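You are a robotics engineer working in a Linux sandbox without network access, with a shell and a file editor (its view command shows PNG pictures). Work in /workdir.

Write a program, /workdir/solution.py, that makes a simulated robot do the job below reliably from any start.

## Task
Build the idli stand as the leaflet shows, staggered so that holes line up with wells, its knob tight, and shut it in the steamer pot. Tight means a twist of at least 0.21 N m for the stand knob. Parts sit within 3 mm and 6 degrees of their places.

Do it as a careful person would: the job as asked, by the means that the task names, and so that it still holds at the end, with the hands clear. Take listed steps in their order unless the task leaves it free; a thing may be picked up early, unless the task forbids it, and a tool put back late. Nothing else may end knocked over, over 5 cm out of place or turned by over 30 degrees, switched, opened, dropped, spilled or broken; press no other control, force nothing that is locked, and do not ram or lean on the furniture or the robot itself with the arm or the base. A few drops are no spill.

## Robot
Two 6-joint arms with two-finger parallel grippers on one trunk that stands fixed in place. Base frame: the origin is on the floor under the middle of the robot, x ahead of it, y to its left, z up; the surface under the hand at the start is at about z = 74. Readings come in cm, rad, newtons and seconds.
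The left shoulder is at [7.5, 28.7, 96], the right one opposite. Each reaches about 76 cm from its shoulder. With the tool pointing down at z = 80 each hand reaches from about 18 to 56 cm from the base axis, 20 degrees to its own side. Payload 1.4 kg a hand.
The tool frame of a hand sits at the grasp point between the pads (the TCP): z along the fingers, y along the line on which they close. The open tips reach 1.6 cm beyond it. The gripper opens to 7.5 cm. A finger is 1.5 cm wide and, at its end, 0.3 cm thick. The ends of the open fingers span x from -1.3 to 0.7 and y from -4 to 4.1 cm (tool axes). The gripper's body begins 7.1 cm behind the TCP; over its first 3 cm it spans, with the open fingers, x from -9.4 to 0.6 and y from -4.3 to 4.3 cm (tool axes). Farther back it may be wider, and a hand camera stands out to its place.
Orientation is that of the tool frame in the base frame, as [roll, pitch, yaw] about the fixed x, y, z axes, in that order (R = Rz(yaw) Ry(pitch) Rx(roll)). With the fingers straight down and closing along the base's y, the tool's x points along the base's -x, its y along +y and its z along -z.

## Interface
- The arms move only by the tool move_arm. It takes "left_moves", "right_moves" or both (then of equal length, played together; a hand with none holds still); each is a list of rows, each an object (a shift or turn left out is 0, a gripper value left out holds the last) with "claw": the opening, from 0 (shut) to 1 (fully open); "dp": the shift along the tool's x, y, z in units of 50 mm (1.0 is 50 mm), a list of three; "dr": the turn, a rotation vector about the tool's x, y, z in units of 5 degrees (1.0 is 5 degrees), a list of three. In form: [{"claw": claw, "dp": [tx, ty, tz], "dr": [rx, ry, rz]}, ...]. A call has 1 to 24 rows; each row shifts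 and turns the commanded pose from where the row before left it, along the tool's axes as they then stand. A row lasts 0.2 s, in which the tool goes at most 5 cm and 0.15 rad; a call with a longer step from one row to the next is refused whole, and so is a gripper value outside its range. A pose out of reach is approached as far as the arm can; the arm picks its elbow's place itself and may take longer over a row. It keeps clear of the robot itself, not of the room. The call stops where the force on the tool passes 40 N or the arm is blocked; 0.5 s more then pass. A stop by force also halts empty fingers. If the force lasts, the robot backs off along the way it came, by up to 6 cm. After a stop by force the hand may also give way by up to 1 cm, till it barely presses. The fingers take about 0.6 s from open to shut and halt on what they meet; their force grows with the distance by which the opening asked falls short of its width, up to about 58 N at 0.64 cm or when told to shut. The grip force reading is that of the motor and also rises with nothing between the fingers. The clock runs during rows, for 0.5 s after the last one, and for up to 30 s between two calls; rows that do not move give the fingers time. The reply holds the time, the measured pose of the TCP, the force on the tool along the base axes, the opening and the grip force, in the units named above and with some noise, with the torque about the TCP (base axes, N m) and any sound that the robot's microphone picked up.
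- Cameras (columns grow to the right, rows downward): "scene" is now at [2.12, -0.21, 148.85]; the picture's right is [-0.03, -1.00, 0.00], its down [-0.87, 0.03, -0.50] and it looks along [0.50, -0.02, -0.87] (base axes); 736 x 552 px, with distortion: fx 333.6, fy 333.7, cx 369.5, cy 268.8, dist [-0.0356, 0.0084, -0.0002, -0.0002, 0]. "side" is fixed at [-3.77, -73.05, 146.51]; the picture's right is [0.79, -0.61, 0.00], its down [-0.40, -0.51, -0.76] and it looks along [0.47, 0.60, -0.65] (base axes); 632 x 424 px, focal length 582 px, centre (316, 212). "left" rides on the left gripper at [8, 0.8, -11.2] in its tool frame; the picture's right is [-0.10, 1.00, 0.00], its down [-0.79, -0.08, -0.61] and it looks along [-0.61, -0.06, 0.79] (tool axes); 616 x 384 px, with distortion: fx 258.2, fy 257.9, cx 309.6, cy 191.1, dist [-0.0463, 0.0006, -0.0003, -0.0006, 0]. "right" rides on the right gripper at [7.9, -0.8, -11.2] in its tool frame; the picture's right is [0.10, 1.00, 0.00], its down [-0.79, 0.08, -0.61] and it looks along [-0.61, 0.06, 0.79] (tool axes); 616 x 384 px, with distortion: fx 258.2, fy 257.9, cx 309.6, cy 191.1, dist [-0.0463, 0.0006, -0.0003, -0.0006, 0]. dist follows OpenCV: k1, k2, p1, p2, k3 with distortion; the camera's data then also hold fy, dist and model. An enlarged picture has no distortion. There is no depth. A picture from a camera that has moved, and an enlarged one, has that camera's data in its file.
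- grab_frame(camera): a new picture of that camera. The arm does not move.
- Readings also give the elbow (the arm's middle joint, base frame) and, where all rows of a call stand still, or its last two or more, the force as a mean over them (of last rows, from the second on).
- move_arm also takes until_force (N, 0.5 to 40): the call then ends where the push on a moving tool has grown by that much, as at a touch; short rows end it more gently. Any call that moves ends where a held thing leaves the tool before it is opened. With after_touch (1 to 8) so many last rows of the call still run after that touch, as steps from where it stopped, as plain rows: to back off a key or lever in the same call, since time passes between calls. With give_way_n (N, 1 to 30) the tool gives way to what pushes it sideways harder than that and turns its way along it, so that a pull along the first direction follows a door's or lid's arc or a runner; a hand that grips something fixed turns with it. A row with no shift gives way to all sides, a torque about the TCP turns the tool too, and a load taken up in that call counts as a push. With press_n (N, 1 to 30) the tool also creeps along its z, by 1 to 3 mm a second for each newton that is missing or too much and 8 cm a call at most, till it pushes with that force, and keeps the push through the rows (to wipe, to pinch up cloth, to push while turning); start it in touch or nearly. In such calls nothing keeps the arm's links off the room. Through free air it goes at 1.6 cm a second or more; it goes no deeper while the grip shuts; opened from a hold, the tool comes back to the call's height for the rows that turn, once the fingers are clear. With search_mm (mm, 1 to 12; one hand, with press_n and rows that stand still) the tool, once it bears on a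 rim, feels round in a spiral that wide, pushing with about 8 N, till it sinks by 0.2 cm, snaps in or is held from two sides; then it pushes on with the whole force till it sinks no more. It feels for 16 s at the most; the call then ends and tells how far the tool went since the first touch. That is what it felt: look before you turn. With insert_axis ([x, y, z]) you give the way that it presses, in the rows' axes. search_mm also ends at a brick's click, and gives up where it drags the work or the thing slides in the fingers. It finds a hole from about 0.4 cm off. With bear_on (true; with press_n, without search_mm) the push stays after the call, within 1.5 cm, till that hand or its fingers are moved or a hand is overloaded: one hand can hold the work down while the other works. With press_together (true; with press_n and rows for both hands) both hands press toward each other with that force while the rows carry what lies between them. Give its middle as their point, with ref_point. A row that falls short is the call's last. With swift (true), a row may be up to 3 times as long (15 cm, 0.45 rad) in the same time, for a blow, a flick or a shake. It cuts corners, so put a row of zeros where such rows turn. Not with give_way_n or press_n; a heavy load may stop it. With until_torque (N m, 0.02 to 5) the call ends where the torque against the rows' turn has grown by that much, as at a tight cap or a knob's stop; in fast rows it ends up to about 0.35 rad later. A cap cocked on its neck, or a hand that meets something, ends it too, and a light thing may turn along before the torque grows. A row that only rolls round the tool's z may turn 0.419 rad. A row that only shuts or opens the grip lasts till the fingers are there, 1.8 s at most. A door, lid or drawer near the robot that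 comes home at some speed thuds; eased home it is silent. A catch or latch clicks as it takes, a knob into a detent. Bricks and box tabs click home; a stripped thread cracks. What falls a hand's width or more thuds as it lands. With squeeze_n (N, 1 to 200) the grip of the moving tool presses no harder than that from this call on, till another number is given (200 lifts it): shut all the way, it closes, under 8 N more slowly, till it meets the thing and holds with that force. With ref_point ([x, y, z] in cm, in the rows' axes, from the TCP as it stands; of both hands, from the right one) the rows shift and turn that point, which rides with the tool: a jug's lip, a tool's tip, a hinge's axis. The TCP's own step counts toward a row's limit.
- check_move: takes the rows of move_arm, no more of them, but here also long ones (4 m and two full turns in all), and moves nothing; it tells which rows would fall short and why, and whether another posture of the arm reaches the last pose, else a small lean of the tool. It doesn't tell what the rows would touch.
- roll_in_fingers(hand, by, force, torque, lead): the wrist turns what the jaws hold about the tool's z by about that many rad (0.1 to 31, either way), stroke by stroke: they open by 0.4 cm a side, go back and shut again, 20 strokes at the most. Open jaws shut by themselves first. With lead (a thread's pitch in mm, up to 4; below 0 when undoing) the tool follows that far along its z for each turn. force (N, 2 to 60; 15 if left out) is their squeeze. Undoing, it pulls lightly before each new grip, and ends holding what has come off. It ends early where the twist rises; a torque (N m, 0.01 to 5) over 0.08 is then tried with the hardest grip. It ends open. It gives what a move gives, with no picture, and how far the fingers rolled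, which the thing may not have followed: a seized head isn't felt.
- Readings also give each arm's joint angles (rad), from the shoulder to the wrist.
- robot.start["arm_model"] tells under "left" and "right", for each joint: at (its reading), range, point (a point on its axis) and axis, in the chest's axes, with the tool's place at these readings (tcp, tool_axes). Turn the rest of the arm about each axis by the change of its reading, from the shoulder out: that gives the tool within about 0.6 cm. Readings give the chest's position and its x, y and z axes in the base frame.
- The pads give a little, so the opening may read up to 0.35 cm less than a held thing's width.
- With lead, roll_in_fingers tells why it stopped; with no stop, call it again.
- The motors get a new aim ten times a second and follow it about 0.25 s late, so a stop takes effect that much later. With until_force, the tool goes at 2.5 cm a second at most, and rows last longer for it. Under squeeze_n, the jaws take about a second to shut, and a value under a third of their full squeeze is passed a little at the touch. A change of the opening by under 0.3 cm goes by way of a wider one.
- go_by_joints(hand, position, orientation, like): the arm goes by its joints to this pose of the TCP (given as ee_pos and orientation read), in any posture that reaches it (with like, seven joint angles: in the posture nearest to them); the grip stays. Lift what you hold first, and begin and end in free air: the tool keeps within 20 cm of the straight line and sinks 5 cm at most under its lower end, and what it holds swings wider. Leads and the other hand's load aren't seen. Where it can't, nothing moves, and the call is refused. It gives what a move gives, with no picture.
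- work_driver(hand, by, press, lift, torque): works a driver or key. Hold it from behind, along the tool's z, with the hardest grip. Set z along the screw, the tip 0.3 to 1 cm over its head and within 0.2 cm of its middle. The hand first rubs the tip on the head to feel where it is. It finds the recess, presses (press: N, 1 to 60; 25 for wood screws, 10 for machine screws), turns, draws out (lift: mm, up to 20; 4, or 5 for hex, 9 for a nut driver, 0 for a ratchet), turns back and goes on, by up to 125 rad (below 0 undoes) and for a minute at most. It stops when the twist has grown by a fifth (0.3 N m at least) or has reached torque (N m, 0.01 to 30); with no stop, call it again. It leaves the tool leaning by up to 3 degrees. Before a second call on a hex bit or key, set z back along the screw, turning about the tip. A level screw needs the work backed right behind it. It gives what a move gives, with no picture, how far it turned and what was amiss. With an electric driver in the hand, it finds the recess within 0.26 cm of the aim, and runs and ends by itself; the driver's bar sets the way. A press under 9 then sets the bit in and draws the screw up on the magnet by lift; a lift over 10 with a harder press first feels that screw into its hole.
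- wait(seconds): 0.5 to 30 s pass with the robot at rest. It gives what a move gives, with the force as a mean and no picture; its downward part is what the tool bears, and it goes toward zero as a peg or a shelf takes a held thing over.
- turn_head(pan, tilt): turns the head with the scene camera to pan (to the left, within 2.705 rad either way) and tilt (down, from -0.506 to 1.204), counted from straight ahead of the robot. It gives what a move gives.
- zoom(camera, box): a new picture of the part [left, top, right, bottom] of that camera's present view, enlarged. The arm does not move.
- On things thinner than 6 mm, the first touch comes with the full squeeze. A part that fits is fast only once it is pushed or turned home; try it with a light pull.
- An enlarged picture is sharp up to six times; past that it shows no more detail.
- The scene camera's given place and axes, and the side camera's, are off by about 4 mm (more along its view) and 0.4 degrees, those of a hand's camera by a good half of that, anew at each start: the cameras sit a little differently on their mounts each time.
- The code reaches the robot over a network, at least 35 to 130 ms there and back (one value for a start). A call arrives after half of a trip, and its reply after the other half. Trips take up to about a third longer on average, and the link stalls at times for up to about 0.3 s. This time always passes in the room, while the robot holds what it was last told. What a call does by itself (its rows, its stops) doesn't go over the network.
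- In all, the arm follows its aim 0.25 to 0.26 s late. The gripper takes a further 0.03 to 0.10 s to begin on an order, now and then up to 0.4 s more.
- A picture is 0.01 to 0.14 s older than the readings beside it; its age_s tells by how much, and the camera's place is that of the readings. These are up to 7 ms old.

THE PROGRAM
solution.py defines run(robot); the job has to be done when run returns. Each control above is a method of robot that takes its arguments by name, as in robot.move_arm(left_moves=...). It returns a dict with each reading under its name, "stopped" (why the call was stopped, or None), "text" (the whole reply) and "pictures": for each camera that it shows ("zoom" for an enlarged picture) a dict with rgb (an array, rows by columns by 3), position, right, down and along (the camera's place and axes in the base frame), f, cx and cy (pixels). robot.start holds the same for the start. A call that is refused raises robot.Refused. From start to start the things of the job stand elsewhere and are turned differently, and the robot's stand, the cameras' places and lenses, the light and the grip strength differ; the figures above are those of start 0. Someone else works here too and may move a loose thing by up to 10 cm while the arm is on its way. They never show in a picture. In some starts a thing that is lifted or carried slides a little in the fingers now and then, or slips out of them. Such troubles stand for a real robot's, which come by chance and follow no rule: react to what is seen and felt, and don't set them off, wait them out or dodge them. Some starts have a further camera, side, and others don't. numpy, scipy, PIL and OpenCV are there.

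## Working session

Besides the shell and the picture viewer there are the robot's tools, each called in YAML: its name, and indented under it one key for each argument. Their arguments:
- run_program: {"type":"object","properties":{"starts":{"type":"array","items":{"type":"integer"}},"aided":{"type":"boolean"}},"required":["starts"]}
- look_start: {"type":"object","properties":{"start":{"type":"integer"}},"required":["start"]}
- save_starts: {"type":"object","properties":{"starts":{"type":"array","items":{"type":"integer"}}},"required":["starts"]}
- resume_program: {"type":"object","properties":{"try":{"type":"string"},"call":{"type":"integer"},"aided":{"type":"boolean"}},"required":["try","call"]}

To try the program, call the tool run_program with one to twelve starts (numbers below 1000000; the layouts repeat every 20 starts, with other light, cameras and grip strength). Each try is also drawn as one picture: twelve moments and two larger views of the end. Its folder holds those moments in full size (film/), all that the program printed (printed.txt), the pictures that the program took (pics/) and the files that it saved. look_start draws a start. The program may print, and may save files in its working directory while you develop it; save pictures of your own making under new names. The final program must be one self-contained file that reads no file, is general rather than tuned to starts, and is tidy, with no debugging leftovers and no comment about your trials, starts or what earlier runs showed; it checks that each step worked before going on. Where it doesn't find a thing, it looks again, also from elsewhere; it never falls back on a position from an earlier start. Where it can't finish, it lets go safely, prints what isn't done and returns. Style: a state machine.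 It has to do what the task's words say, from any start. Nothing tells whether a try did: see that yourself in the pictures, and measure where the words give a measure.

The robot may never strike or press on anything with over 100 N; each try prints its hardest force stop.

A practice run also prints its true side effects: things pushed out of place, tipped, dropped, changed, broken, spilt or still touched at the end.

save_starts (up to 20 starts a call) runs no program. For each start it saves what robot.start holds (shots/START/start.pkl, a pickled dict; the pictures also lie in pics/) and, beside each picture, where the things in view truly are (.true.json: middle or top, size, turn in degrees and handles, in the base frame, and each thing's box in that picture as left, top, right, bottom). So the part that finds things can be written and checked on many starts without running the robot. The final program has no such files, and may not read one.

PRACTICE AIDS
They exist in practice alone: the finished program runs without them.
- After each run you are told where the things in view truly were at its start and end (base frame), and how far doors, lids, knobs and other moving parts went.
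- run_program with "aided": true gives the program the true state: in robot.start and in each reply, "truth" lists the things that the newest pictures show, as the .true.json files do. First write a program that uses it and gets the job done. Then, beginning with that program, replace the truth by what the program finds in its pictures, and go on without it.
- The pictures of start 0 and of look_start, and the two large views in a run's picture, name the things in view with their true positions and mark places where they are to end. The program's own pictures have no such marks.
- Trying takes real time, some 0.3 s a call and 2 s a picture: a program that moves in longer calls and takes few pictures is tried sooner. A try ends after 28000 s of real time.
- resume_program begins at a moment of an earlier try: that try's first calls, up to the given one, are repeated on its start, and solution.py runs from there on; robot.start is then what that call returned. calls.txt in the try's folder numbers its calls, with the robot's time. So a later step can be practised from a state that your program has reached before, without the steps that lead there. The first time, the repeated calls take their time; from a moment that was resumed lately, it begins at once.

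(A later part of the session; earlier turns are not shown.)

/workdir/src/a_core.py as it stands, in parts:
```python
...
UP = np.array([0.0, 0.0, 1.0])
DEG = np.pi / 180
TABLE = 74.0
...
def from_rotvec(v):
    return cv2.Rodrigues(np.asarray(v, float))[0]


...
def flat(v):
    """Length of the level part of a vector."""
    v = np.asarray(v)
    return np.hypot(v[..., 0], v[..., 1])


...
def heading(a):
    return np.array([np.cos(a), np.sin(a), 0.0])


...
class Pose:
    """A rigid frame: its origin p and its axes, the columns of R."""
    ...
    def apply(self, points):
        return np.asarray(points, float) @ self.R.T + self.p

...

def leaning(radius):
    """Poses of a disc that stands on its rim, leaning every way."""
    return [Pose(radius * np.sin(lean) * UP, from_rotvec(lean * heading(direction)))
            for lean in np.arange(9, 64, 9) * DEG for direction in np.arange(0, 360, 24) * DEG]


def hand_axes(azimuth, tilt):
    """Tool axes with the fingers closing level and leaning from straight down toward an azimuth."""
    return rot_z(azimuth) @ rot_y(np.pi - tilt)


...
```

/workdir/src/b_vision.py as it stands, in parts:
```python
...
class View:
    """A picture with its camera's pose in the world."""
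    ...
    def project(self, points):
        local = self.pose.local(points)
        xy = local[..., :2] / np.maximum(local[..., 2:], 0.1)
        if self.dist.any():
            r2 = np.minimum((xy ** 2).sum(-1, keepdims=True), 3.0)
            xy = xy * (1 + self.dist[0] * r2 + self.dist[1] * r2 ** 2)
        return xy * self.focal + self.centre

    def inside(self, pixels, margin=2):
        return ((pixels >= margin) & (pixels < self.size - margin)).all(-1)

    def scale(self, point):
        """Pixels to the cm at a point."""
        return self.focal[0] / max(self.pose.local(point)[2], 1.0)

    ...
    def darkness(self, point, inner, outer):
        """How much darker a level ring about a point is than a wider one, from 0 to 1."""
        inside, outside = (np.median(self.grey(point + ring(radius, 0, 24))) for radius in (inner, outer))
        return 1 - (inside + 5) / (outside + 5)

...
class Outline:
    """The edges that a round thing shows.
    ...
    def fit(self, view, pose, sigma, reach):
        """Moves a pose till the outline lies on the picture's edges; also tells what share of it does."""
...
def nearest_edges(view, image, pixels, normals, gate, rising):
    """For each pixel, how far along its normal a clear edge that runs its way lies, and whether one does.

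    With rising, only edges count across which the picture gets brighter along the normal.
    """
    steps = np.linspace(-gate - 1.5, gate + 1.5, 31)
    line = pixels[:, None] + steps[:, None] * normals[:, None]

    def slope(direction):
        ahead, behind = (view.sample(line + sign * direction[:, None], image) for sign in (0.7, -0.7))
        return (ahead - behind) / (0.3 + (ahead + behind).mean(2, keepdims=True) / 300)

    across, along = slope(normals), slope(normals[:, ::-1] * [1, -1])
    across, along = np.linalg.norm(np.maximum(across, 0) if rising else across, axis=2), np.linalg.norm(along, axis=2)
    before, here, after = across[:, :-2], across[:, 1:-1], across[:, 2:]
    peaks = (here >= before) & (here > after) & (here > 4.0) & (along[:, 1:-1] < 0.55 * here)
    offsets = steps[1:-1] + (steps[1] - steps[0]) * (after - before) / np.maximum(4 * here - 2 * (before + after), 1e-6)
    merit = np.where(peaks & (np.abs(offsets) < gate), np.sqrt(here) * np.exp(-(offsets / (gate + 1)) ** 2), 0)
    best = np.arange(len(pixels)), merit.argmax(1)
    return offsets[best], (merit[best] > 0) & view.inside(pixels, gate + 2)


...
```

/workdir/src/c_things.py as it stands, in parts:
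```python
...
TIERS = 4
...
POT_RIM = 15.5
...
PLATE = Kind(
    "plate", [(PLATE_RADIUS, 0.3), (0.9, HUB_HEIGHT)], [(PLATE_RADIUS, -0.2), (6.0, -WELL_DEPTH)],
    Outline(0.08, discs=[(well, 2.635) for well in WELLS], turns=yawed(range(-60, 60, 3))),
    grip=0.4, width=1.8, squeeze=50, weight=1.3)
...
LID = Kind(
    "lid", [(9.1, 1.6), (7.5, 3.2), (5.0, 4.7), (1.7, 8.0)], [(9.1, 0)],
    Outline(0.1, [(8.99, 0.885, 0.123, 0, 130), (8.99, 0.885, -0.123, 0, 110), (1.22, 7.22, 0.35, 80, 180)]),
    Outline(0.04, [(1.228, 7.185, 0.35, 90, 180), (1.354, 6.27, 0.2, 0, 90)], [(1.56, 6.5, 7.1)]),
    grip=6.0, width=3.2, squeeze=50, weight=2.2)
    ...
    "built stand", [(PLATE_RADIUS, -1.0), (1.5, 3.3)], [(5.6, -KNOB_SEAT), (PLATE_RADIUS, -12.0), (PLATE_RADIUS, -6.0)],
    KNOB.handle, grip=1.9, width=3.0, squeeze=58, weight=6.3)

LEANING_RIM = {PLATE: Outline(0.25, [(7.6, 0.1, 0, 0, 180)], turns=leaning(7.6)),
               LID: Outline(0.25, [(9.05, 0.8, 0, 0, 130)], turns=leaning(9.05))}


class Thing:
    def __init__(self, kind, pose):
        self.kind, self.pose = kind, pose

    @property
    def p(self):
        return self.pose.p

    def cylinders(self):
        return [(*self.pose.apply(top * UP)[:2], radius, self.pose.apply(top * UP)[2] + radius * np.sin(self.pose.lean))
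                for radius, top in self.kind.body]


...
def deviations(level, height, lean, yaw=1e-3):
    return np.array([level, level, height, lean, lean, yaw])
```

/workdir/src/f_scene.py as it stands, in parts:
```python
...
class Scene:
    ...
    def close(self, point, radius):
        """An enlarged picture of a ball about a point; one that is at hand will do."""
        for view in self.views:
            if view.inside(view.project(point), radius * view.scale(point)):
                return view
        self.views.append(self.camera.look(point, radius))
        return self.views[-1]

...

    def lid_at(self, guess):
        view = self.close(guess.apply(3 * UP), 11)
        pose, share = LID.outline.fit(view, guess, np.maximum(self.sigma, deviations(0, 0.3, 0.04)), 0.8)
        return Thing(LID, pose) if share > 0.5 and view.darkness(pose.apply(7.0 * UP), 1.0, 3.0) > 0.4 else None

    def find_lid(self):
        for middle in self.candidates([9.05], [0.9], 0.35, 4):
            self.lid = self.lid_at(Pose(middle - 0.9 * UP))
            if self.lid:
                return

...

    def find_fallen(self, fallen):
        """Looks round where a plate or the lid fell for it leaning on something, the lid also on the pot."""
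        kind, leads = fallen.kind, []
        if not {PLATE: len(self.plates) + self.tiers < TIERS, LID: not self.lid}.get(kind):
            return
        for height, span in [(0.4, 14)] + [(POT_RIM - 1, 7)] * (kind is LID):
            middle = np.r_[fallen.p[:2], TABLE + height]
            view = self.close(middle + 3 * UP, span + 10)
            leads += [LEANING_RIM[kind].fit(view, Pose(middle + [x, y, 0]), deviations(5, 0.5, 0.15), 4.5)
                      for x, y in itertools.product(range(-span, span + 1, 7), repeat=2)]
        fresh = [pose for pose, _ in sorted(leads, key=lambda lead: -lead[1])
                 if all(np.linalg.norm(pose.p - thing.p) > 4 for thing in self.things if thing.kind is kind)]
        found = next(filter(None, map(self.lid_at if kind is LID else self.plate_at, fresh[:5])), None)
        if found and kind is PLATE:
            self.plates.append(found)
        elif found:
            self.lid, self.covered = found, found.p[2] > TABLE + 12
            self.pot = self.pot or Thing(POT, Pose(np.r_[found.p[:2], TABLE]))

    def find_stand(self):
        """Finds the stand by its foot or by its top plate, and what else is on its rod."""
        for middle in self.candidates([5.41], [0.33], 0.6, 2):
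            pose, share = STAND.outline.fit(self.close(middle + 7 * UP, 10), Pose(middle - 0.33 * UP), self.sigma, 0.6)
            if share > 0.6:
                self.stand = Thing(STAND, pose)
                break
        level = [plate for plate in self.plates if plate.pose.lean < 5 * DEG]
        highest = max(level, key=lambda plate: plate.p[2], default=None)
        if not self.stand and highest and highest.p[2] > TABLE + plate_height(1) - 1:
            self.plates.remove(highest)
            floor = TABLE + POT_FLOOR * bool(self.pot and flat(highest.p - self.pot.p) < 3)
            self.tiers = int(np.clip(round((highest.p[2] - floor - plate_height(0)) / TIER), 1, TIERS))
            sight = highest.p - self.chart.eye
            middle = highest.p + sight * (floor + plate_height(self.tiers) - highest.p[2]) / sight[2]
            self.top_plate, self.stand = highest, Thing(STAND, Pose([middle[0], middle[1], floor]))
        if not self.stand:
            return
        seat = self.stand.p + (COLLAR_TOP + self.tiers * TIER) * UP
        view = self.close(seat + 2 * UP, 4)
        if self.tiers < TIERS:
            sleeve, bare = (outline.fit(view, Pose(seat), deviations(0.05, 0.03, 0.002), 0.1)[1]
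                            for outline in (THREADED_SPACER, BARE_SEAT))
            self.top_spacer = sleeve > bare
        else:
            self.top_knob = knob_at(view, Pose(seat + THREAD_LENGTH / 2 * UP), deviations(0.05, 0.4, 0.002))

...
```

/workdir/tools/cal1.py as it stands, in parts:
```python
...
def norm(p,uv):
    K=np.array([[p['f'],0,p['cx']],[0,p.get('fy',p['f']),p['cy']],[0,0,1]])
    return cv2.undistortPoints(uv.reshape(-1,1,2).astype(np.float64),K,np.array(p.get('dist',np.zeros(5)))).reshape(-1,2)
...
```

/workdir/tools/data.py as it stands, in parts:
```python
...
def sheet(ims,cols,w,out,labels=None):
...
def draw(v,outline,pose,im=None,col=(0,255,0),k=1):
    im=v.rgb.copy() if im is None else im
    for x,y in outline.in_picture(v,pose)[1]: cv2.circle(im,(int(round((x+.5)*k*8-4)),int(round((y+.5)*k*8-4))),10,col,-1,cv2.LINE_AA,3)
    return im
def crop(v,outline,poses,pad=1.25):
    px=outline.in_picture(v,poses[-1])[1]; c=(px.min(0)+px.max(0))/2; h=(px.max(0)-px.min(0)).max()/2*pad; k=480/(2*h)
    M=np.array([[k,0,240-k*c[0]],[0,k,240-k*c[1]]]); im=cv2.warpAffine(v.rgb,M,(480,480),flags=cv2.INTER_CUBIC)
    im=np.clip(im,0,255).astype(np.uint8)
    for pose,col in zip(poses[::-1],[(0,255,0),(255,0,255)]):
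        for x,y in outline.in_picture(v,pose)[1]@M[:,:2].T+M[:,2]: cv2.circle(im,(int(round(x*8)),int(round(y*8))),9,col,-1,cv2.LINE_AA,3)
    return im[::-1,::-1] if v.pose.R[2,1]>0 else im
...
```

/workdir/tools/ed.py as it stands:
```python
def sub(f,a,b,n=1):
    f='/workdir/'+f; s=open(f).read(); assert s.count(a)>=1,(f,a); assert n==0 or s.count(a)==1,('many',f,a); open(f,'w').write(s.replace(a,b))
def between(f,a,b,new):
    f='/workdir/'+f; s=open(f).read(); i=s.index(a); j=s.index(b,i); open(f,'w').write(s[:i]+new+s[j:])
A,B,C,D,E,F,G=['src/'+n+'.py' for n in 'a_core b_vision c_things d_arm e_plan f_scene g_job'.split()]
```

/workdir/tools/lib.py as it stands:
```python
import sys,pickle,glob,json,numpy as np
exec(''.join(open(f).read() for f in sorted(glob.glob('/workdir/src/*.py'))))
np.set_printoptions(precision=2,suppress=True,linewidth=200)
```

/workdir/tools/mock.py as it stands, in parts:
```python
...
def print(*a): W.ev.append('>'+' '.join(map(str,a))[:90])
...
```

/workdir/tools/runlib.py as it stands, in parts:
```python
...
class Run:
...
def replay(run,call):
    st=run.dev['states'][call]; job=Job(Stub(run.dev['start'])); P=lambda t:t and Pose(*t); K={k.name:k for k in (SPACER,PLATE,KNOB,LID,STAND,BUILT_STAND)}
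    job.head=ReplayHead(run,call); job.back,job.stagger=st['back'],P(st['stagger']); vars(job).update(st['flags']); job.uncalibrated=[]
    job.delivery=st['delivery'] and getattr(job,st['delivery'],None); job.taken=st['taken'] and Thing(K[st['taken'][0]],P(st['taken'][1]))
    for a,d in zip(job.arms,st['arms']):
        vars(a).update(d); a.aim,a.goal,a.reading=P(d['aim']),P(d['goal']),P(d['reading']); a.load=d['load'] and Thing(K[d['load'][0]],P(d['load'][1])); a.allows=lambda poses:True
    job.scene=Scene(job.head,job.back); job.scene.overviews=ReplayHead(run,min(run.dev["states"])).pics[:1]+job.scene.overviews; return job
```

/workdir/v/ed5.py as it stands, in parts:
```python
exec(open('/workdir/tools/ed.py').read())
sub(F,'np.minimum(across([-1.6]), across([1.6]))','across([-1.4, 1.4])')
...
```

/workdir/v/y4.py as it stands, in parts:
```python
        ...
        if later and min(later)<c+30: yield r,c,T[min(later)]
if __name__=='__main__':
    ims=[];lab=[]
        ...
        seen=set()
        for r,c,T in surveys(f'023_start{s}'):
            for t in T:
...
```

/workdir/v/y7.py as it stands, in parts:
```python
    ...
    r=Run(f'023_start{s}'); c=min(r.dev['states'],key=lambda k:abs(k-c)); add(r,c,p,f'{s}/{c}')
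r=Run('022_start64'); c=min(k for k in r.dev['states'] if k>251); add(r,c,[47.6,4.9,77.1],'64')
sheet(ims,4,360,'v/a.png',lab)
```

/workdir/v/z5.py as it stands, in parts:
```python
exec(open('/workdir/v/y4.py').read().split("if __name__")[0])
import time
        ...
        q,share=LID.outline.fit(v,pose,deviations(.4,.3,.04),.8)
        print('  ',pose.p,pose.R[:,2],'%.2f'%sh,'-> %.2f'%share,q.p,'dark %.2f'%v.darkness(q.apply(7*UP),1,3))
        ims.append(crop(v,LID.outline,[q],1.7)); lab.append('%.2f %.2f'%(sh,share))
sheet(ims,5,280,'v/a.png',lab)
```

View /workdir/v/a.png

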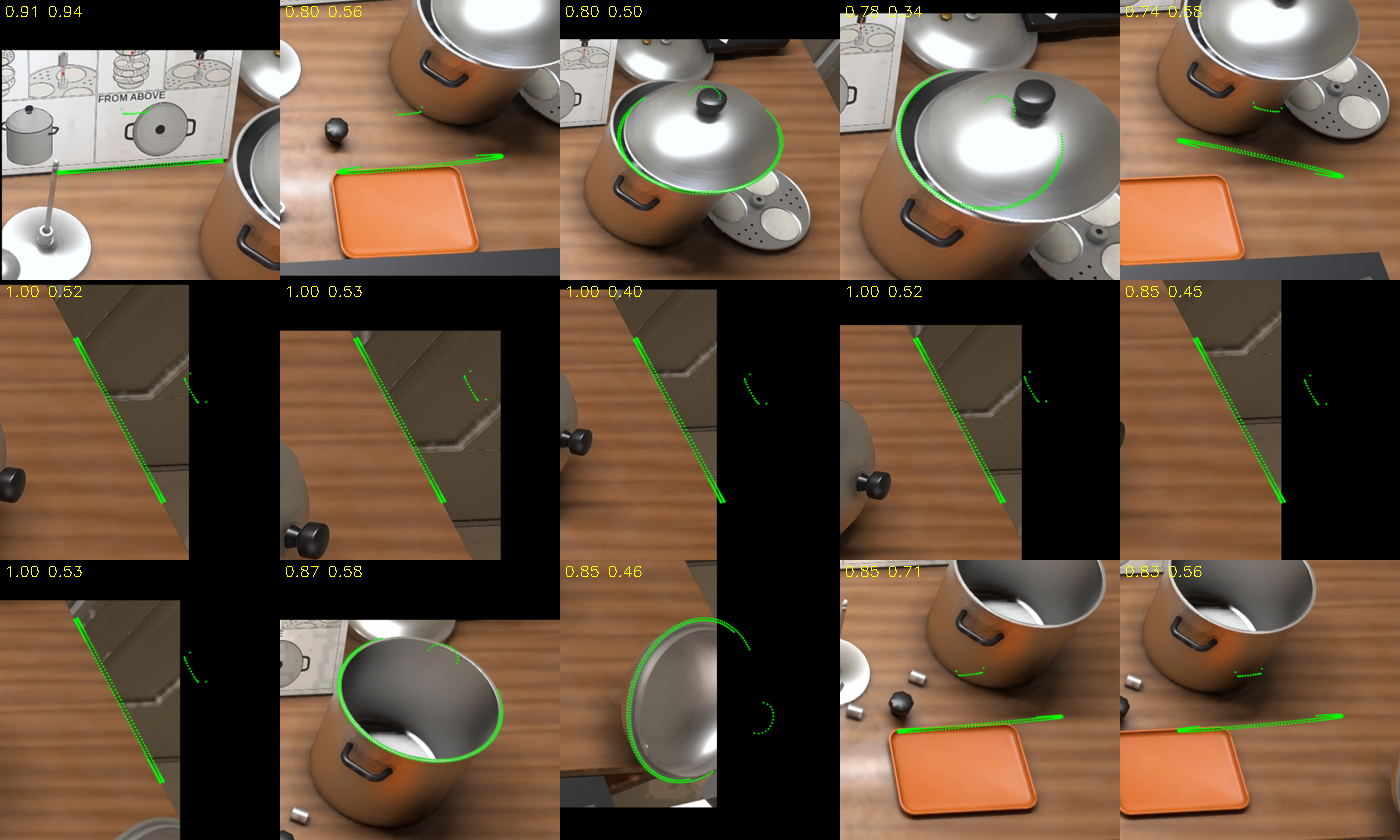

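```bash
cd /workdir && cat v/z1.out | cut -c1-220; cat > v/z6.py <<'EOF'
exec(open('/workdir/v/y4.py').read().split("if __name__")[0])
import time
ims=[];lab=[]
def leaning2(radius, sight):
    return [t for t in leaning(radius) if t.R[:,2]@sight>0.25*np.linalg.norm(sight)]
for s,c,p,drop in [(91,303,[44.3,-38.1,93.2],[43.4,-38.5]),(97,272,[42.9,-48.3,83.1],[42.1,-48.6])]:
    r=Run(f'023_start{s}'); c=min(r.dev['states'],key=lambda k:abs(k-c)); job=replay(r,c); sc=job.scene; H=job.head; p=np.array(p)
    v=max(H.pics[1:4],key=lambda v:min(*v.project(p),*(v.size-v.project(p))))
    leads=[]; t0=time.process_time()
    O=Outline(0.25,[(9.05,0.8,0,0,130)],turns=leaning2(9.05,sc.eye-p))
    for height, span in [(0.0, 14),(POT_RIM - 2.5, 7)]:
        middle = np.r_[drop, TABLE + height]
        leads += [O.fit(v, Pose(middle + [x, y, 0]), deviations(5, 1.0, 0.15), 4.5) for x, y in itertools.product(range(-span, span + 1, 7), repeat=2)]
    leads.sort(key=lambda l:-l[1]); last=[]; print(time.process_time()-t0)
    for pose,sh in leads:
        if any(np.linalg.norm(pose.p-q.p)<1 and pose.R[:,2]@q.R[:,2]>.98 for q in last): continue
        last.append(pose)
        if len(last)>5: break
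        q,share=LID.outline.fit(v,pose,deviations(1,1,.1),.8)
        print('  ',pose.p,pose.R[:,2],'%.2f'%sh,'-> %.2f'%share,q.p,'dark %.2f'%v.darkness(q.apply(7*UP),1,3))
        ims.append(crop(v,LID.outline,[q],1.7)); lab.append('%.2f %.2f'%(sh,share))
sheet(ims,5,280,'v/a.png',lab)
EOF
python3 v/z6.py
```

```text
81 91 2.2s true [([38.4, -16.2, 74.7], 159)] found [(array([ 38.29, -15.78,  74.96]), 68)] upright 3 tiers 0 False
81 125 2.2s true [([38.4, -16.2, 74.7], 159)] found [(array([ 38.21, -15.75,  74.96]), 68)] upright 2 tiers 0 True
81 155 2.2s true [([38.4, -16.2, 74.7], 159)] found [(array([ 38.23, -15.75,  74.96]), 68)] upright 2 tiers 0 True
81 182 2.9s true [([41.7, -14.0, 75.2], -125), ([38.4, -16.2, 74.7], 159)] found [(array([ 38.33, -15.79,  74.96]), 68), (array([ 41.74, -13.62,  74.97]), -34)] upright 1 tiers 0 True
81 209 2.8s true [([41.7, -14.0, 75.2], -125), ([38.4, -16.2, 74.7], 159)] found [(array([ 38.26, -15.74,  74.96]), 75), (array([ 41.74, -13.62,  74.96]), -34)] upright 1 tiers 0 True
81 232 2.8s true [([41.7, -14.0, 75.2], -125), ([38.4, -16.2, 74.7], 159), ([43.1, -25.5, 74.7], -28)] found [(array([ 42.93, -24.99,  74.96]), 61), (array([ 38.25, -15.74,  74.96]), 73), (array([ 41.8 , -13.54,  74.97])
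81 256 2.8s true [([41.7, -14.0, 75.2], -125), ([38.4, -16.2, 74.7], 159), ([43.1, -25.5, 74.7], -28)] found [(array([ 42.93, -24.99,  74.96]), 61), (array([ 38.19, -15.75,  74.96]), 69), (array([ 41.75, -13.62,  74.97])
85 241 2.2s true [([52.0, -8.3, 74.7], 119)] found [(array([51.64, -8.41, 74.96]), 38)] upright 2 tiers 0 True
85 269 2.5s true [([52.0, -8.3, 74.7], 119)] found [(array([51.73, -8.59, 74.96]), 37)] upright 2 tiers 0 True
2.325131366
   [ 45.21 -39.09  88.27] [0.03 0.19 0.98] 0.98 -> 0.64 [ 44.7  -38.45  88.98] dark 0.45
   [ 43.3  -37.16  90.44] [0.14 0.24 0.96] 0.81 -> 0.50 [ 42.91 -36.99  90.68] dark 0.36
   [ 56.19 -43.01  75.22] [-0.12  0.13  0.98] 0.76 -> 0.37 [ 55.98 -43.22  74.63] dark -0.24
   [ 45.51 -36.97  74.87] [-0.13  0.26  0.96] 0.72 -> 0.39 [ 45.27 -36.63  75.23] dark -0.10
   [ 55.13 -51.07  73.12] [-0.06  0.24  0.97] 0.70 -> 0.56 [ 54.77 -50.97  73.37] dark -0.28
2.1558291480000005
   [ 39.12 -54.24  92.17] [-0.   -0.72  0.7 ] 0.94 -> 0.44 [ 39.07 -54.29  92.16] dark -0.01
   [ 45.86 -47.38  79.4 ] [-0.64 -0.48  0.6 ] 0.85 -> 0.60 [ 45.3  -46.47  80.42] dark 0.47
   [ 45.22 -46.49  80.53] [-0.6  -0.54  0.59] 0.85 -> 0.59 [ 45.19 -46.31  80.55] dark 0.46
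   [ 60.81 -43.01  79.12] [0.09 0.11 0.99] 0.80 -> 0.48 [ 60.35 -42.48  79.67] dark -0.04
   [ 55.83 -37.62  73.8 ] [-0.21  0.18  0.96] 0.65 -> 0.46 [ 56.   -37.68  73.5 ] dark -0.50
```

View /workdir/v/a.png

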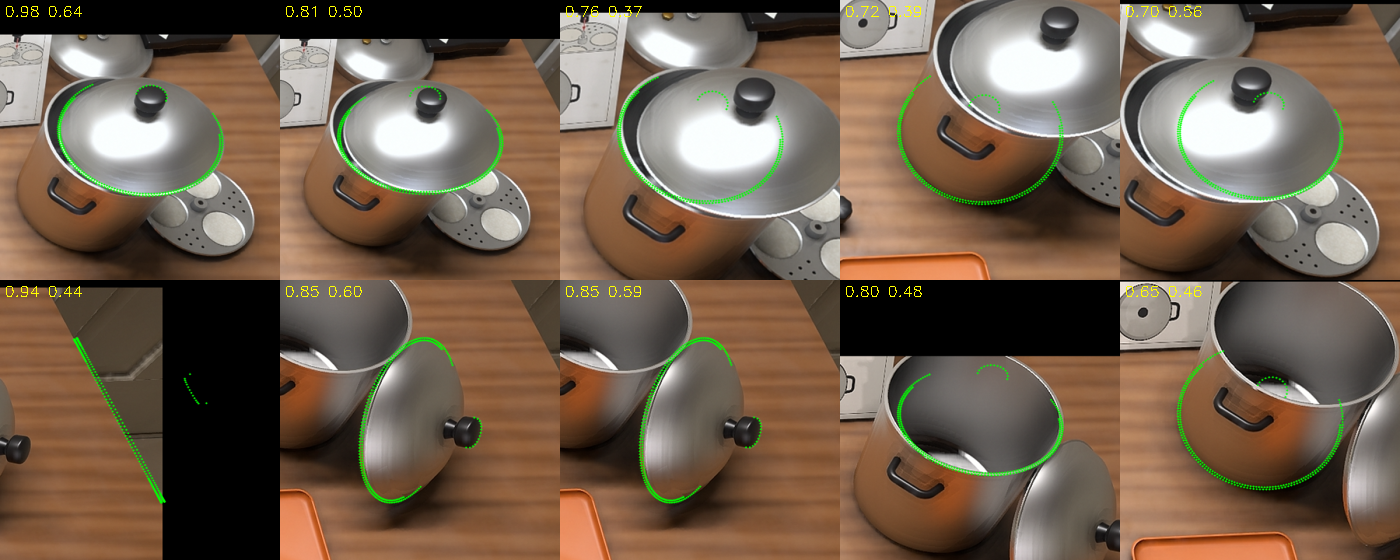

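```bash
cd /workdir && cat v/z1.out | tail -12 | cut -c1-200; cat > v/ed6.py <<'EOF'
exec(open('/workdir/tools/ed.py').read())
between(A,'def leaning(radius)','def hand_axes','''def leaning(radius, toward):
    """Poses of a disc that stands on its rim, leaning every way that shows its face toward a direction."""
    poses = [Pose(radius * np.sin(lean) * UP, from_rotvec(lean * heading(direction)))
             for lean in np.arange(9, 64, 9) * DEG for direction in np.arange(0, 360, 24) * DEG]
    return [pose for pose in poses if pose.R[:, 2] @ toward > 0.27 * np.linalg.norm(toward)]


''')
between(C,'LEANING_RIM =','class Thing','')
sub(C,'KNOB.handle, grip=1.9, width=3.0, squeeze=58, weight=6.3)\n\n','KNOB.handle, grip=1.9, width=3.0, squeeze=58, weight=6.3)\n\n\n')
between(F,'    def lid_at(self','    def find_lid','''    def lid_at(self, guess, sigma=deviations(0.4, 0.3, 0.04)):
        view = self.close(guess.apply(3 * UP), 11)
        pose, share = LID.outline.fit(view, guess, np.maximum(self.sigma, sigma), 0.8)
        return Thing(LID, pose) if share > 0.5 and view.darkness(pose.apply(7.0 * UP), 1.0, 3.0) > 0.37 else None

''')
between(F,'    def find_fallen','    def find_stand','''    def leaning_rims(self, rim, places):
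        """The likeliest poses of an arc that leans on something near any of the places."""
        leads, known = [], [thing.p for thing in self.plates + self.stack]
        for place in places:
            view = max(self.chart.views[1:], key=lambda view: view.border(view.project(place)))
            outline = Outline(0.25, [rim], turns=leaning(rim[0], self.eye - place))
            leads.append(outline.fit(view, Pose(place), deviations(5, 0.8, 0.15), 4.8))
        for pose, _ in sorted(leads, key=lambda lead: -lead[1])[:30]:
            sight = (pose.p - self.eye) / np.linalg.norm(pose.p - self.eye)
            if all(np.linalg.norm(np.cross(sight, pose.p - point)) > 1.0 for point in known):
                known.append(pose.p)
                yield pose

    def find_fallen(self):
        """Looks for a missing plate or lid that leans on something, and for the lid askew on the pot."""
        table = [np.array([x, y, TABLE]) for x in np.arange(23, self.back - 3, 8) for y in range(-60, 45, 8)]
        if self.stand and not self.potted and len(self.plates) + self.tiers < TIERS:
            leads = itertools.islice(self.leaning_rims((7.6, 0.1, 0, 0, 180), table), 8)
            self.plates += itertools.islice(filter(None, map(self.plate_at, leads)), 1)
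        aloft = [place + (POT_RIM - 2.5) * UP for place in table if not self.pot or flat(place - self.pot.p) < 10]
        for places in (aloft, table):
            if not self.lid:
                leads = itertools.islice(self.leaning_rims((9.05, 0.8, 0, 0, 130), places), 8)
                self.lid = next(filter(None, (self.lid_at(lead, deviations(1, 1, 0.1)) for lead in leads)), None)
                self.covered = bool(self.lid and self.lid.p[2] > TABLE + 12)

''')
sub(B,'''    def inside(self, pixels, margin=2):
        return ((pixels >= margin) & (pixels < self.size - margin)).all(-1)
''','''    def border(self, pixels):
        """How far pixels lie inside the picture."""
        return np.minimum(pixels, self.size - pixels).min(-1)
''')
sub(B,'view.inside(pixels, gate + 2)','(view.border(pixels) > gate + 2)')
sub(F,'view.inside(view.project(point), radius * view.scale(point))','view.border(view.project(point)) > radius * view.scale(point)')
EOF
python3 v/ed6.py && grep -n "inside(" src/* ; cat >> tools/lib.py <<'EOF'
View.inside=lambda v,p,m=2: v.border(p)>=m
EOF
cat > v/y8.py <<'EOF'
exec(open('/workdir/v/y4.py').read().split("if __name__")[0])
import time
ims=[];lab=[]
def add(r,c,p,name,kind,drop):
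    job=replay(r,c); sc=job.scene; H=job.head; p=np.array(p); t0=time.process_time(); sc.views=[]; n=[0]
    def look(point,radius): n[0]+=1; return max(H.pics[1:4],key=lambda v:v.border(v.project(point)))
    sc.close=look
    sc.find_fallen()
    v=look(p,0)
    cpx=v.project(p); k=360/(34*v.scale(p)); M=np.array([[k,0,180-k*cpx[0]],[0,k,180-k*cpx[1]]])
    im=v.rgb.copy()
    for t in sc.things:
        if t.kind.outline: draw(v,t.kind.outline,t.pose,im,(0,255,0) if t not in sc.stack else (255,0,0))
    ims.append(cv2.warpAffine(im,M,(360,360),flags=cv2.INTER_CUBIC)); lab.append(name)
    print(name,p,'%.1fs'%(time.process_time()-t0),n,len(sc.plates),sc.tiers,[(t.p.round(1),round(t.pose.lean/DEG)) for t in sc.plates if flat(t.p-p)<6],'lid',sc.lid and (sc.lid.p.round(1),round(sc.lid.pose.lean/DEG)),sc.covered)
for s,c,p,k,d in [(91,155,[40.1,-.9,75.4],PLATE,[44.2,-5]),(91,182,[36.4,-50.5,77.5],PLATE,[31,-46]),(91,303,[44.3,-38.1,93.2],LID,[43.4,-38.5]),(97,272,[42.9,-48.3,83.1],LID,[42.1,-48.6]),(81,256,[26.7,-59.3,77.8],LID,[41.6,-45.4])]:
    r=Run(f'023_start{s}'); c=min(r.dev['states'],key=lambda k:abs(k-c)); add(r,c,p,f'{s}/{c}',k,d)
r=Run('022_start64'); c=min(k for k in r.dev['states'] if k>251); add(r,c,[47.6,4.9,77.1],'64',PLATE,[45,-3])
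sheet(ims,3,360,'v/a.png',lab)
EOF
python3 v/y8.py
```

```text
85 241 2.2s true [([52.0, -8.3, 74.7], 119)] found [(array([51.64, -8.41, 74.96]), 38)] upright 2 tiers 0 True
85 269 2.5s true [([52.0, -8.3, 74.7], 119)] found [(array([51.73, -8.59, 74.96]), 37)] upright 2 tiers 0 True
88 228 2.0s true [([22.3, -12.9, 74.7], -90)] found [(array([ 22.34, -12.74,  74.96]), 0)] upright 2 tiers 1 False
88 255 3.3s true [([22.3, -12.9, 74.7], -90)] found [(array([ 22.34, -12.74,  74.96]), 0)] upright 2 tiers 0 False
88 284 3.2s true [([22.3, -12.9, 74.7], -90)] found [(array([ 22.34, -12.74,  74.96]), 0)] upright 2 tiers 0 False
88 314 3.5s true [([22.3, -12.9, 74.7], -90), ([43.0, -14.0, 74.7], -40)] found [(array([ 22.34, -12.84,  74.96]), 0)] upright 1 tiers 0 False
88 342 2.5s true [([22.3, -12.9, 74.7], -90), ([43.0, -14.0, 74.7], -40)] found [(array([ 22.34, -12.74,  74.96]), 0)] upright 1 tiers 0 False
97 186 2.8s true [([40.0, -10.9, 74.7], 94)] found [(array([ 39.6 , -10.72,  74.96]), 4)] upright 1 tiers 0 True
97 215 2.5s true [([40.0, -10.9, 74.7], 94)] found [(array([ 39.6 , -10.72,  74.96]), 4)] upright 2 tiers 0 True
97 244 2.5s true [([40.0, -10.9, 74.7], 94)] found [(array([ 39.6 , -10.62,  74.96]), 4)] upright 2 tiers 0 True
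97 272 2.6s true [([40.0, -10.9, 74.7], 94)] found [(array([ 39.59, -10.61,  74.96]), 4)] upright 2 tiers 0 True
[('spacer', array([ 61.03, -10.51,  74.2 ]), 10), ('spacer', array([38.32, -9.97, 74.2 ]), 0), ('spacer', array([33.77, -4.42, 74.2 ]), 0), ('lying spacer', array([ 40.5 , -43.63,  74.96]), 43)]
91/155 [40.1 -0.9 75.4] 5.1s [9] 3 0 [] lid (array([ 28.5, -50.2,  73.9]), 0) False
91/184 [ 36.4 -50.5  77.5] 4.5s [2] 3 0 [(array([ 36.6, -50. ,  77.5]), 27)] lid (array([ 28. , -50.3,  74. ]), 0) False
91/304 [ 44.3 -38.1  93.2] 5.0s [10] 2 0 [] lid (array([ 44.2, -38.3,  89.3]), 11) True
97/272 [ 42.9 -48.3  83.1] 0.3s [3] 4 0 [] lid (array([ 43.5, -29.6,  95.7]), 43) True
81/256 [ 26.7 -59.3  77.8] 5.5s [12] 4 0 [] lid None False
64 [47.6  4.9 77.1] 0.0s [1] 3 0 [] lid (array([ 39.2, -50.8,  73.9]), 0) False
```

View /workdir/v/a.png

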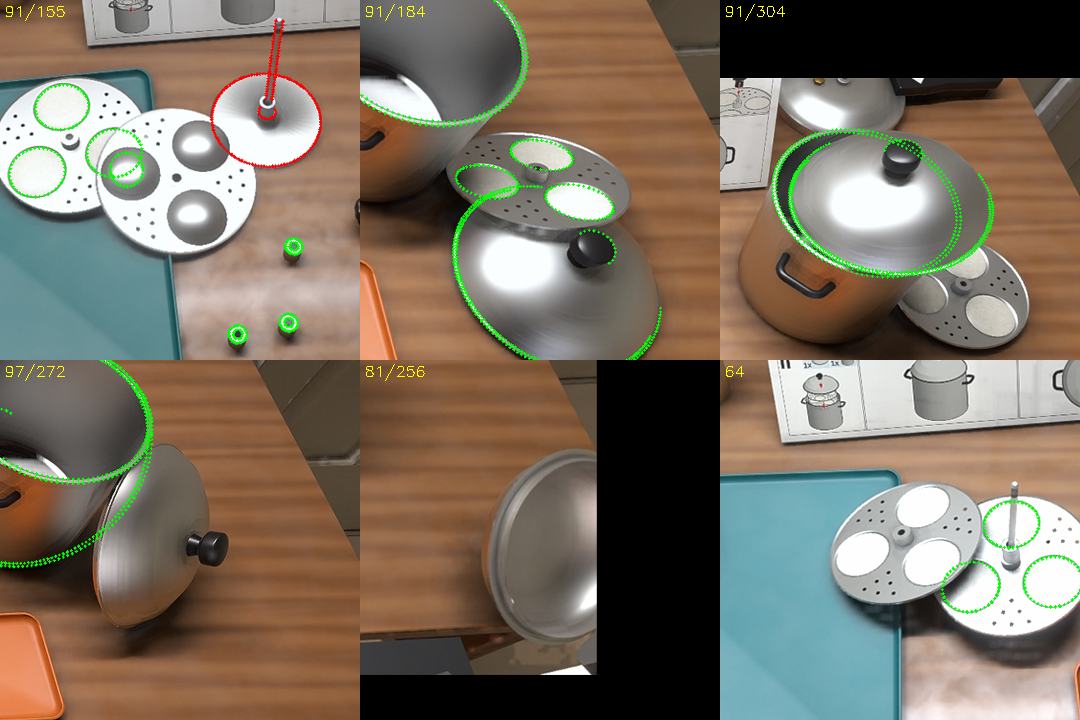

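```bash
cd /workdir && cat > v/z7.py <<'EOF'
exec(open('/workdir/v/y4.py').read().split("if __name__")[0])
r=Run('022_start64'); print(sorted(r.dev['states']))
for c in sorted(k for k in r.dev['states'] if k>200)[:4]:
    sc=replay(r,c).scene
    print(c,sc.tiers,sc.stand and sc.stand.p,sc.top_plate and (sc.top_plate.p,sc.top_plate.pose.lean/DEG),[(t.p.round(2),round(t.pose.lean/DEG,1)) for t in sc.plates])
EOF
python3 v/z7.py; grep -n "== \|scene\|plate \[" runs/022_start64/log.txt | sed -n 20,70p | cut -c1-170; ls runs/022_start64
```

```text
[70, 95, 117, 159, 195, 228, 254, 306, 336, 368, 397, 456, 515]
228 1 [44.19 -5.4  74.  ] (array([44.21, -5.4 , 77.57]), np.float64(0.15044949028371593)) [(array([49.32, 13.4 , 75.41]), np.float64(0.2)), (array([49.39, 31.48, 75.43]), np.float64(0.1)), (array([31.32, 31.59, 75.4 ]), np.float64(0.1))]
254 0 None None [(array([49.39, 31.49, 75.43]), np.float64(0.1)), (array([31.32, 31.59, 75.41]), np.float64(0.1)), (array([44.18, -5.36, 77.69]), np.float64(8.6))]
306 0 None None [(array([31.33, 31.6 , 75.4 ]), np.float64(0.1)), (array([44.15, -5.38, 81.05]), np.float64(5.2))]
336 0 None None [(array([31.33, 31.6 , 75.4 ]), np.float64(0.1)), (array([44.15, -5.38, 81.05]), np.float64(5.3))]
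100:== look call 158 t 146 real 370 cpu 18
102:    scene tiers 0 top_spacer True covered False plates 4 spacers 3 knob True
103:== pick call 176 t 151 real 409 cpu 21
104:    plate [31.23 13.5  75.4 ] right [50.33 59.9  75.8  -0.   46.99] -> thread
107:    sight plate [31.14 13.51 75.43] off [-0.08  0.02  0.03] ERR [ 0.14 -0.29  0.03] yaw -1 tilt 0
113:== thread call 183 t 168 real 425 cpu 21
130:== look call 194 t 184 real 454 cpu 22
132:    scene tiers 1 top_spacer False covered False plates 3 spacers 3 knob True
133:       plate [44.18 -5.39 77.58] yaw 58 lean 0.2
134:== pick call 211 t 188 real 495 cpu 25
144:== thread call 216 t 203 real 509 cpu 25
161:== look call 227 t 217 real 536 cpu 26
163:    scene tiers 1 top_spacer True covered False plates 3 spacers 2 knob True
164:       plate [44.21 -5.4  77.57] yaw 58 lean 0.2
165:== pick call 243 t 221 real 573 cpu 29
166:    plate [49.32 13.4  75.41] left [ 46.41 -20.93  75.81  14.99  46.82] -> thread
169:    sight plate [49.25 13.36 75.29] off [-0.06 -0.04 -0.12] ERR [ 0.15 -0.44 -0.11] yaw -0 tilt 0
175:== thread call 249 t 236 real 588 cpu 29
178:== recover call 251 t 241 real 599 cpu 29 the plate has slipped out of the fingers
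181:== look call 252 t 243 real 600 cpu 29
183:    scene tiers 1 top_spacer True covered False plates 2 spacers 2 knob True
184:       plate [44.18 -5.36 77.69] yaw -64 lean 8.6
185:== pick call 268 t 249 real 634 cpu 32
186:    plate [49.39 31.49 75.43] left [ 43.44   1.97  75.83 -29.98  46.9 ] -> thread
189:    sight plate [49.29 31.41 75.2 ] off [-0.1  -0.08 -0.23] ERR [ 0.19 -0.49 -0.2 ] yaw -0 tilt 0
195:== thread call 274 t 263 real 652 cpu 33
252:== look call 305 t 298 real 735 cpu 34
254:    scene tiers 2 top_spacer False covered False plates 1 spacers 2 knob True
255:       plate [44.15 -5.38 81.05] yaw -4 lean 5.2
256:== pick call 319 t 304 real 765 cpu 37
266:== thread call 324 t 315 real 777 cpu 37
283:== look call 335 t 331 real 810 cpu 37
285:    scene tiers 2 top_spacer True covered False plates 1 spacers 1 knob True
286:       plate [44.15 -5.38 81.05] yaw -4 lean 5.3
287:== pick call 349 t 335 real 845 cpu 40
288:    plate [31.33 31.6  75.4 ] left [ 25.26   3.91  75.8  -45.26  32.95] -> thread
291:    sight plate [31.19 31.57 75.32] off [-0.14 -0.02 -0.08] ERR [ 0.19 -0.33 -0.08] yaw -1 tilt 0
297:== thread call 356 t 351 real 864 cpu 40
314:== look call 367 t 367 real 900 cpu 41
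316:    scene tiers 3 top_spacer False covered False plates 0 spacers 1 knob True
317:       plate [44.23 -5.41 84.3 ] yaw 56 lean 5.1
318:== pick call 379 t 372 real 927 cpu 43
328:== thread call 385 t 384 real 941 cpu 43
345:== look call 396 t 398 real 971 cpu 43
347:    scene tiers 3 top_spacer True covered False plates 0 spacers 0 knob True
348:       plate [44.23 -5.4  84.29] yaw 56 lean 5.2
349:== search call 406 t 403 real 993 cpu 45
350:    scene tiers 3 top_spacer True covered False plates 0 spacers 0 knob True
351:       plate [44.23 -5.4  84.29] yaw 56 lean 5.2
352:    scene tiers 3 top_spacer True covered False plates 0 spacers 0 knob True
353:       plate [44.23 -5.4  84.29] yaw 56 lean 5.2
calls.txt
dev.pkl
film
film.png
log.txt
pics
printed.txt
solution.py
```

```bash
cd /workdir && grep -h -A4 "covered True" runs/022_start*/log.txt runs/019_start*/log.txt | grep "lid" | cut -c1-120; grep -l "set_aside" runs/*/log.txt; grep -h "> set_aside\|-> draw_near" runs/*/log.txt | cut -c1-150
```

```text
       lid [ 61.52 -23.12  88.84] yaw -0 lean 0.3
       lid [ 54.62 -26.66  88.57] yaw -0 lean 0.3
       lid [ 54.41 -37.05  88.67] yaw 0 lean 0.3
       lid [ 54.44 -26.85  88.51] yaw -0 lean 0.3
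       lid [ 54.91 -21.75  88.54] yaw -0 lean 0.3
       lid [ 49.74 -36.98  88.59] yaw 0 lean 0.3
       lid [ 32.59 -54.25  88.75] yaw 0 lean 1.8
       lid [ 44.03 -10.47  88.73] yaw 0 lean 0.5
runs/018_start40/log.txt
runs/018_start44/log.txt
runs/019_start43/log.txt
runs/019_start44/log.txt
runs/019_start45/log.txt
runs/022_start63/log.txt
runs/022_start64/log.txt
runs/022_start73/log.txt
runs/022_start76/log.txt
runs/023_start79/log.txt
    lid [ 38.02 -39.84  73.9 ] right [ 33.54 -17.12  79.9    0.05  46.8 ] -> set_aside
    lid [ 33.38 -40.14  73.95] right [ 28.95 -20.41  79.95   0.05  24.75] -> set_aside
    lid [ 47.05 -33.58  74.72] right [41.74 -5.46 80.69  0.41 60.32] -> set_aside
    knob [38.46  1.88 74.2 ] right [ 45.53  44.47  75.9  -29.98  46.96] -> set_aside
    knob [38.42  1.86 74.2 ] right [ 45.48  44.49  75.9  -29.98  47.06] -> set_aside
    knob [38.46  1.88 74.2 ] right [ 45.52  44.48  75.9  -29.99  47.02] -> set_aside
    knob [38.46  1.86 74.2 ] right [ 45.51  44.45  75.9  -29.98  47.05] -> set_aside
    lid [ 33.34 -40.14  73.94] right [ 28.91 -20.42  79.94   0.05  24.72] -> set_aside
    lid [ 38.14 -40.44  73.93] right [ 33.84 -18.05  79.93   0.05  46.77] -> set_aside
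    lid [ 47.21 -33.88  74.76] right [41.92 -5.87 80.73  0.41 60.31] -> set_aside
    knob [46.95  3.72 89.33] left [ 49.   -32.69  91.03  -0.    71.  ] -> draw_near
    knob [45.41  3.31 89.28] right [51.94 40.2  90.98  0.   71.  ] -> draw_near
    lid [ 33.18 -40.81  73.92] right [ 29.   -21.7   79.92   0.05  24.76] -> set_aside
    knob [56.77  2.42 89.32] left [ 57.79 -28.49  91.02   0.    46.99] -> draw_near
    knob [ 51.14 -13.49  89.28] right [48.42 20.09 90.98  0.   71.01] -> draw_near
    knob [52.09 -3.6  89.3 ] right [53.45 29.8  91.    0.   70.99] -> draw_near
    lid [ 36.51 -44.97  73.89] right [ 33.93 -26.16  79.89   0.05  39.88] -> set_aside
    lid [ 37.9  -33.77  74.51] right [32.57 -7.14 80.49  0.34 43.05] -> set_aside
    knob [55.08  1.02 89.32] left [ 56.84 -30.55  91.02   0.    32.97] -> draw_near
    lid [ 32.28 -45.29  74.04] right [ 30.17 -30.25  80.04   0.03  24.84] -> set_aside
```

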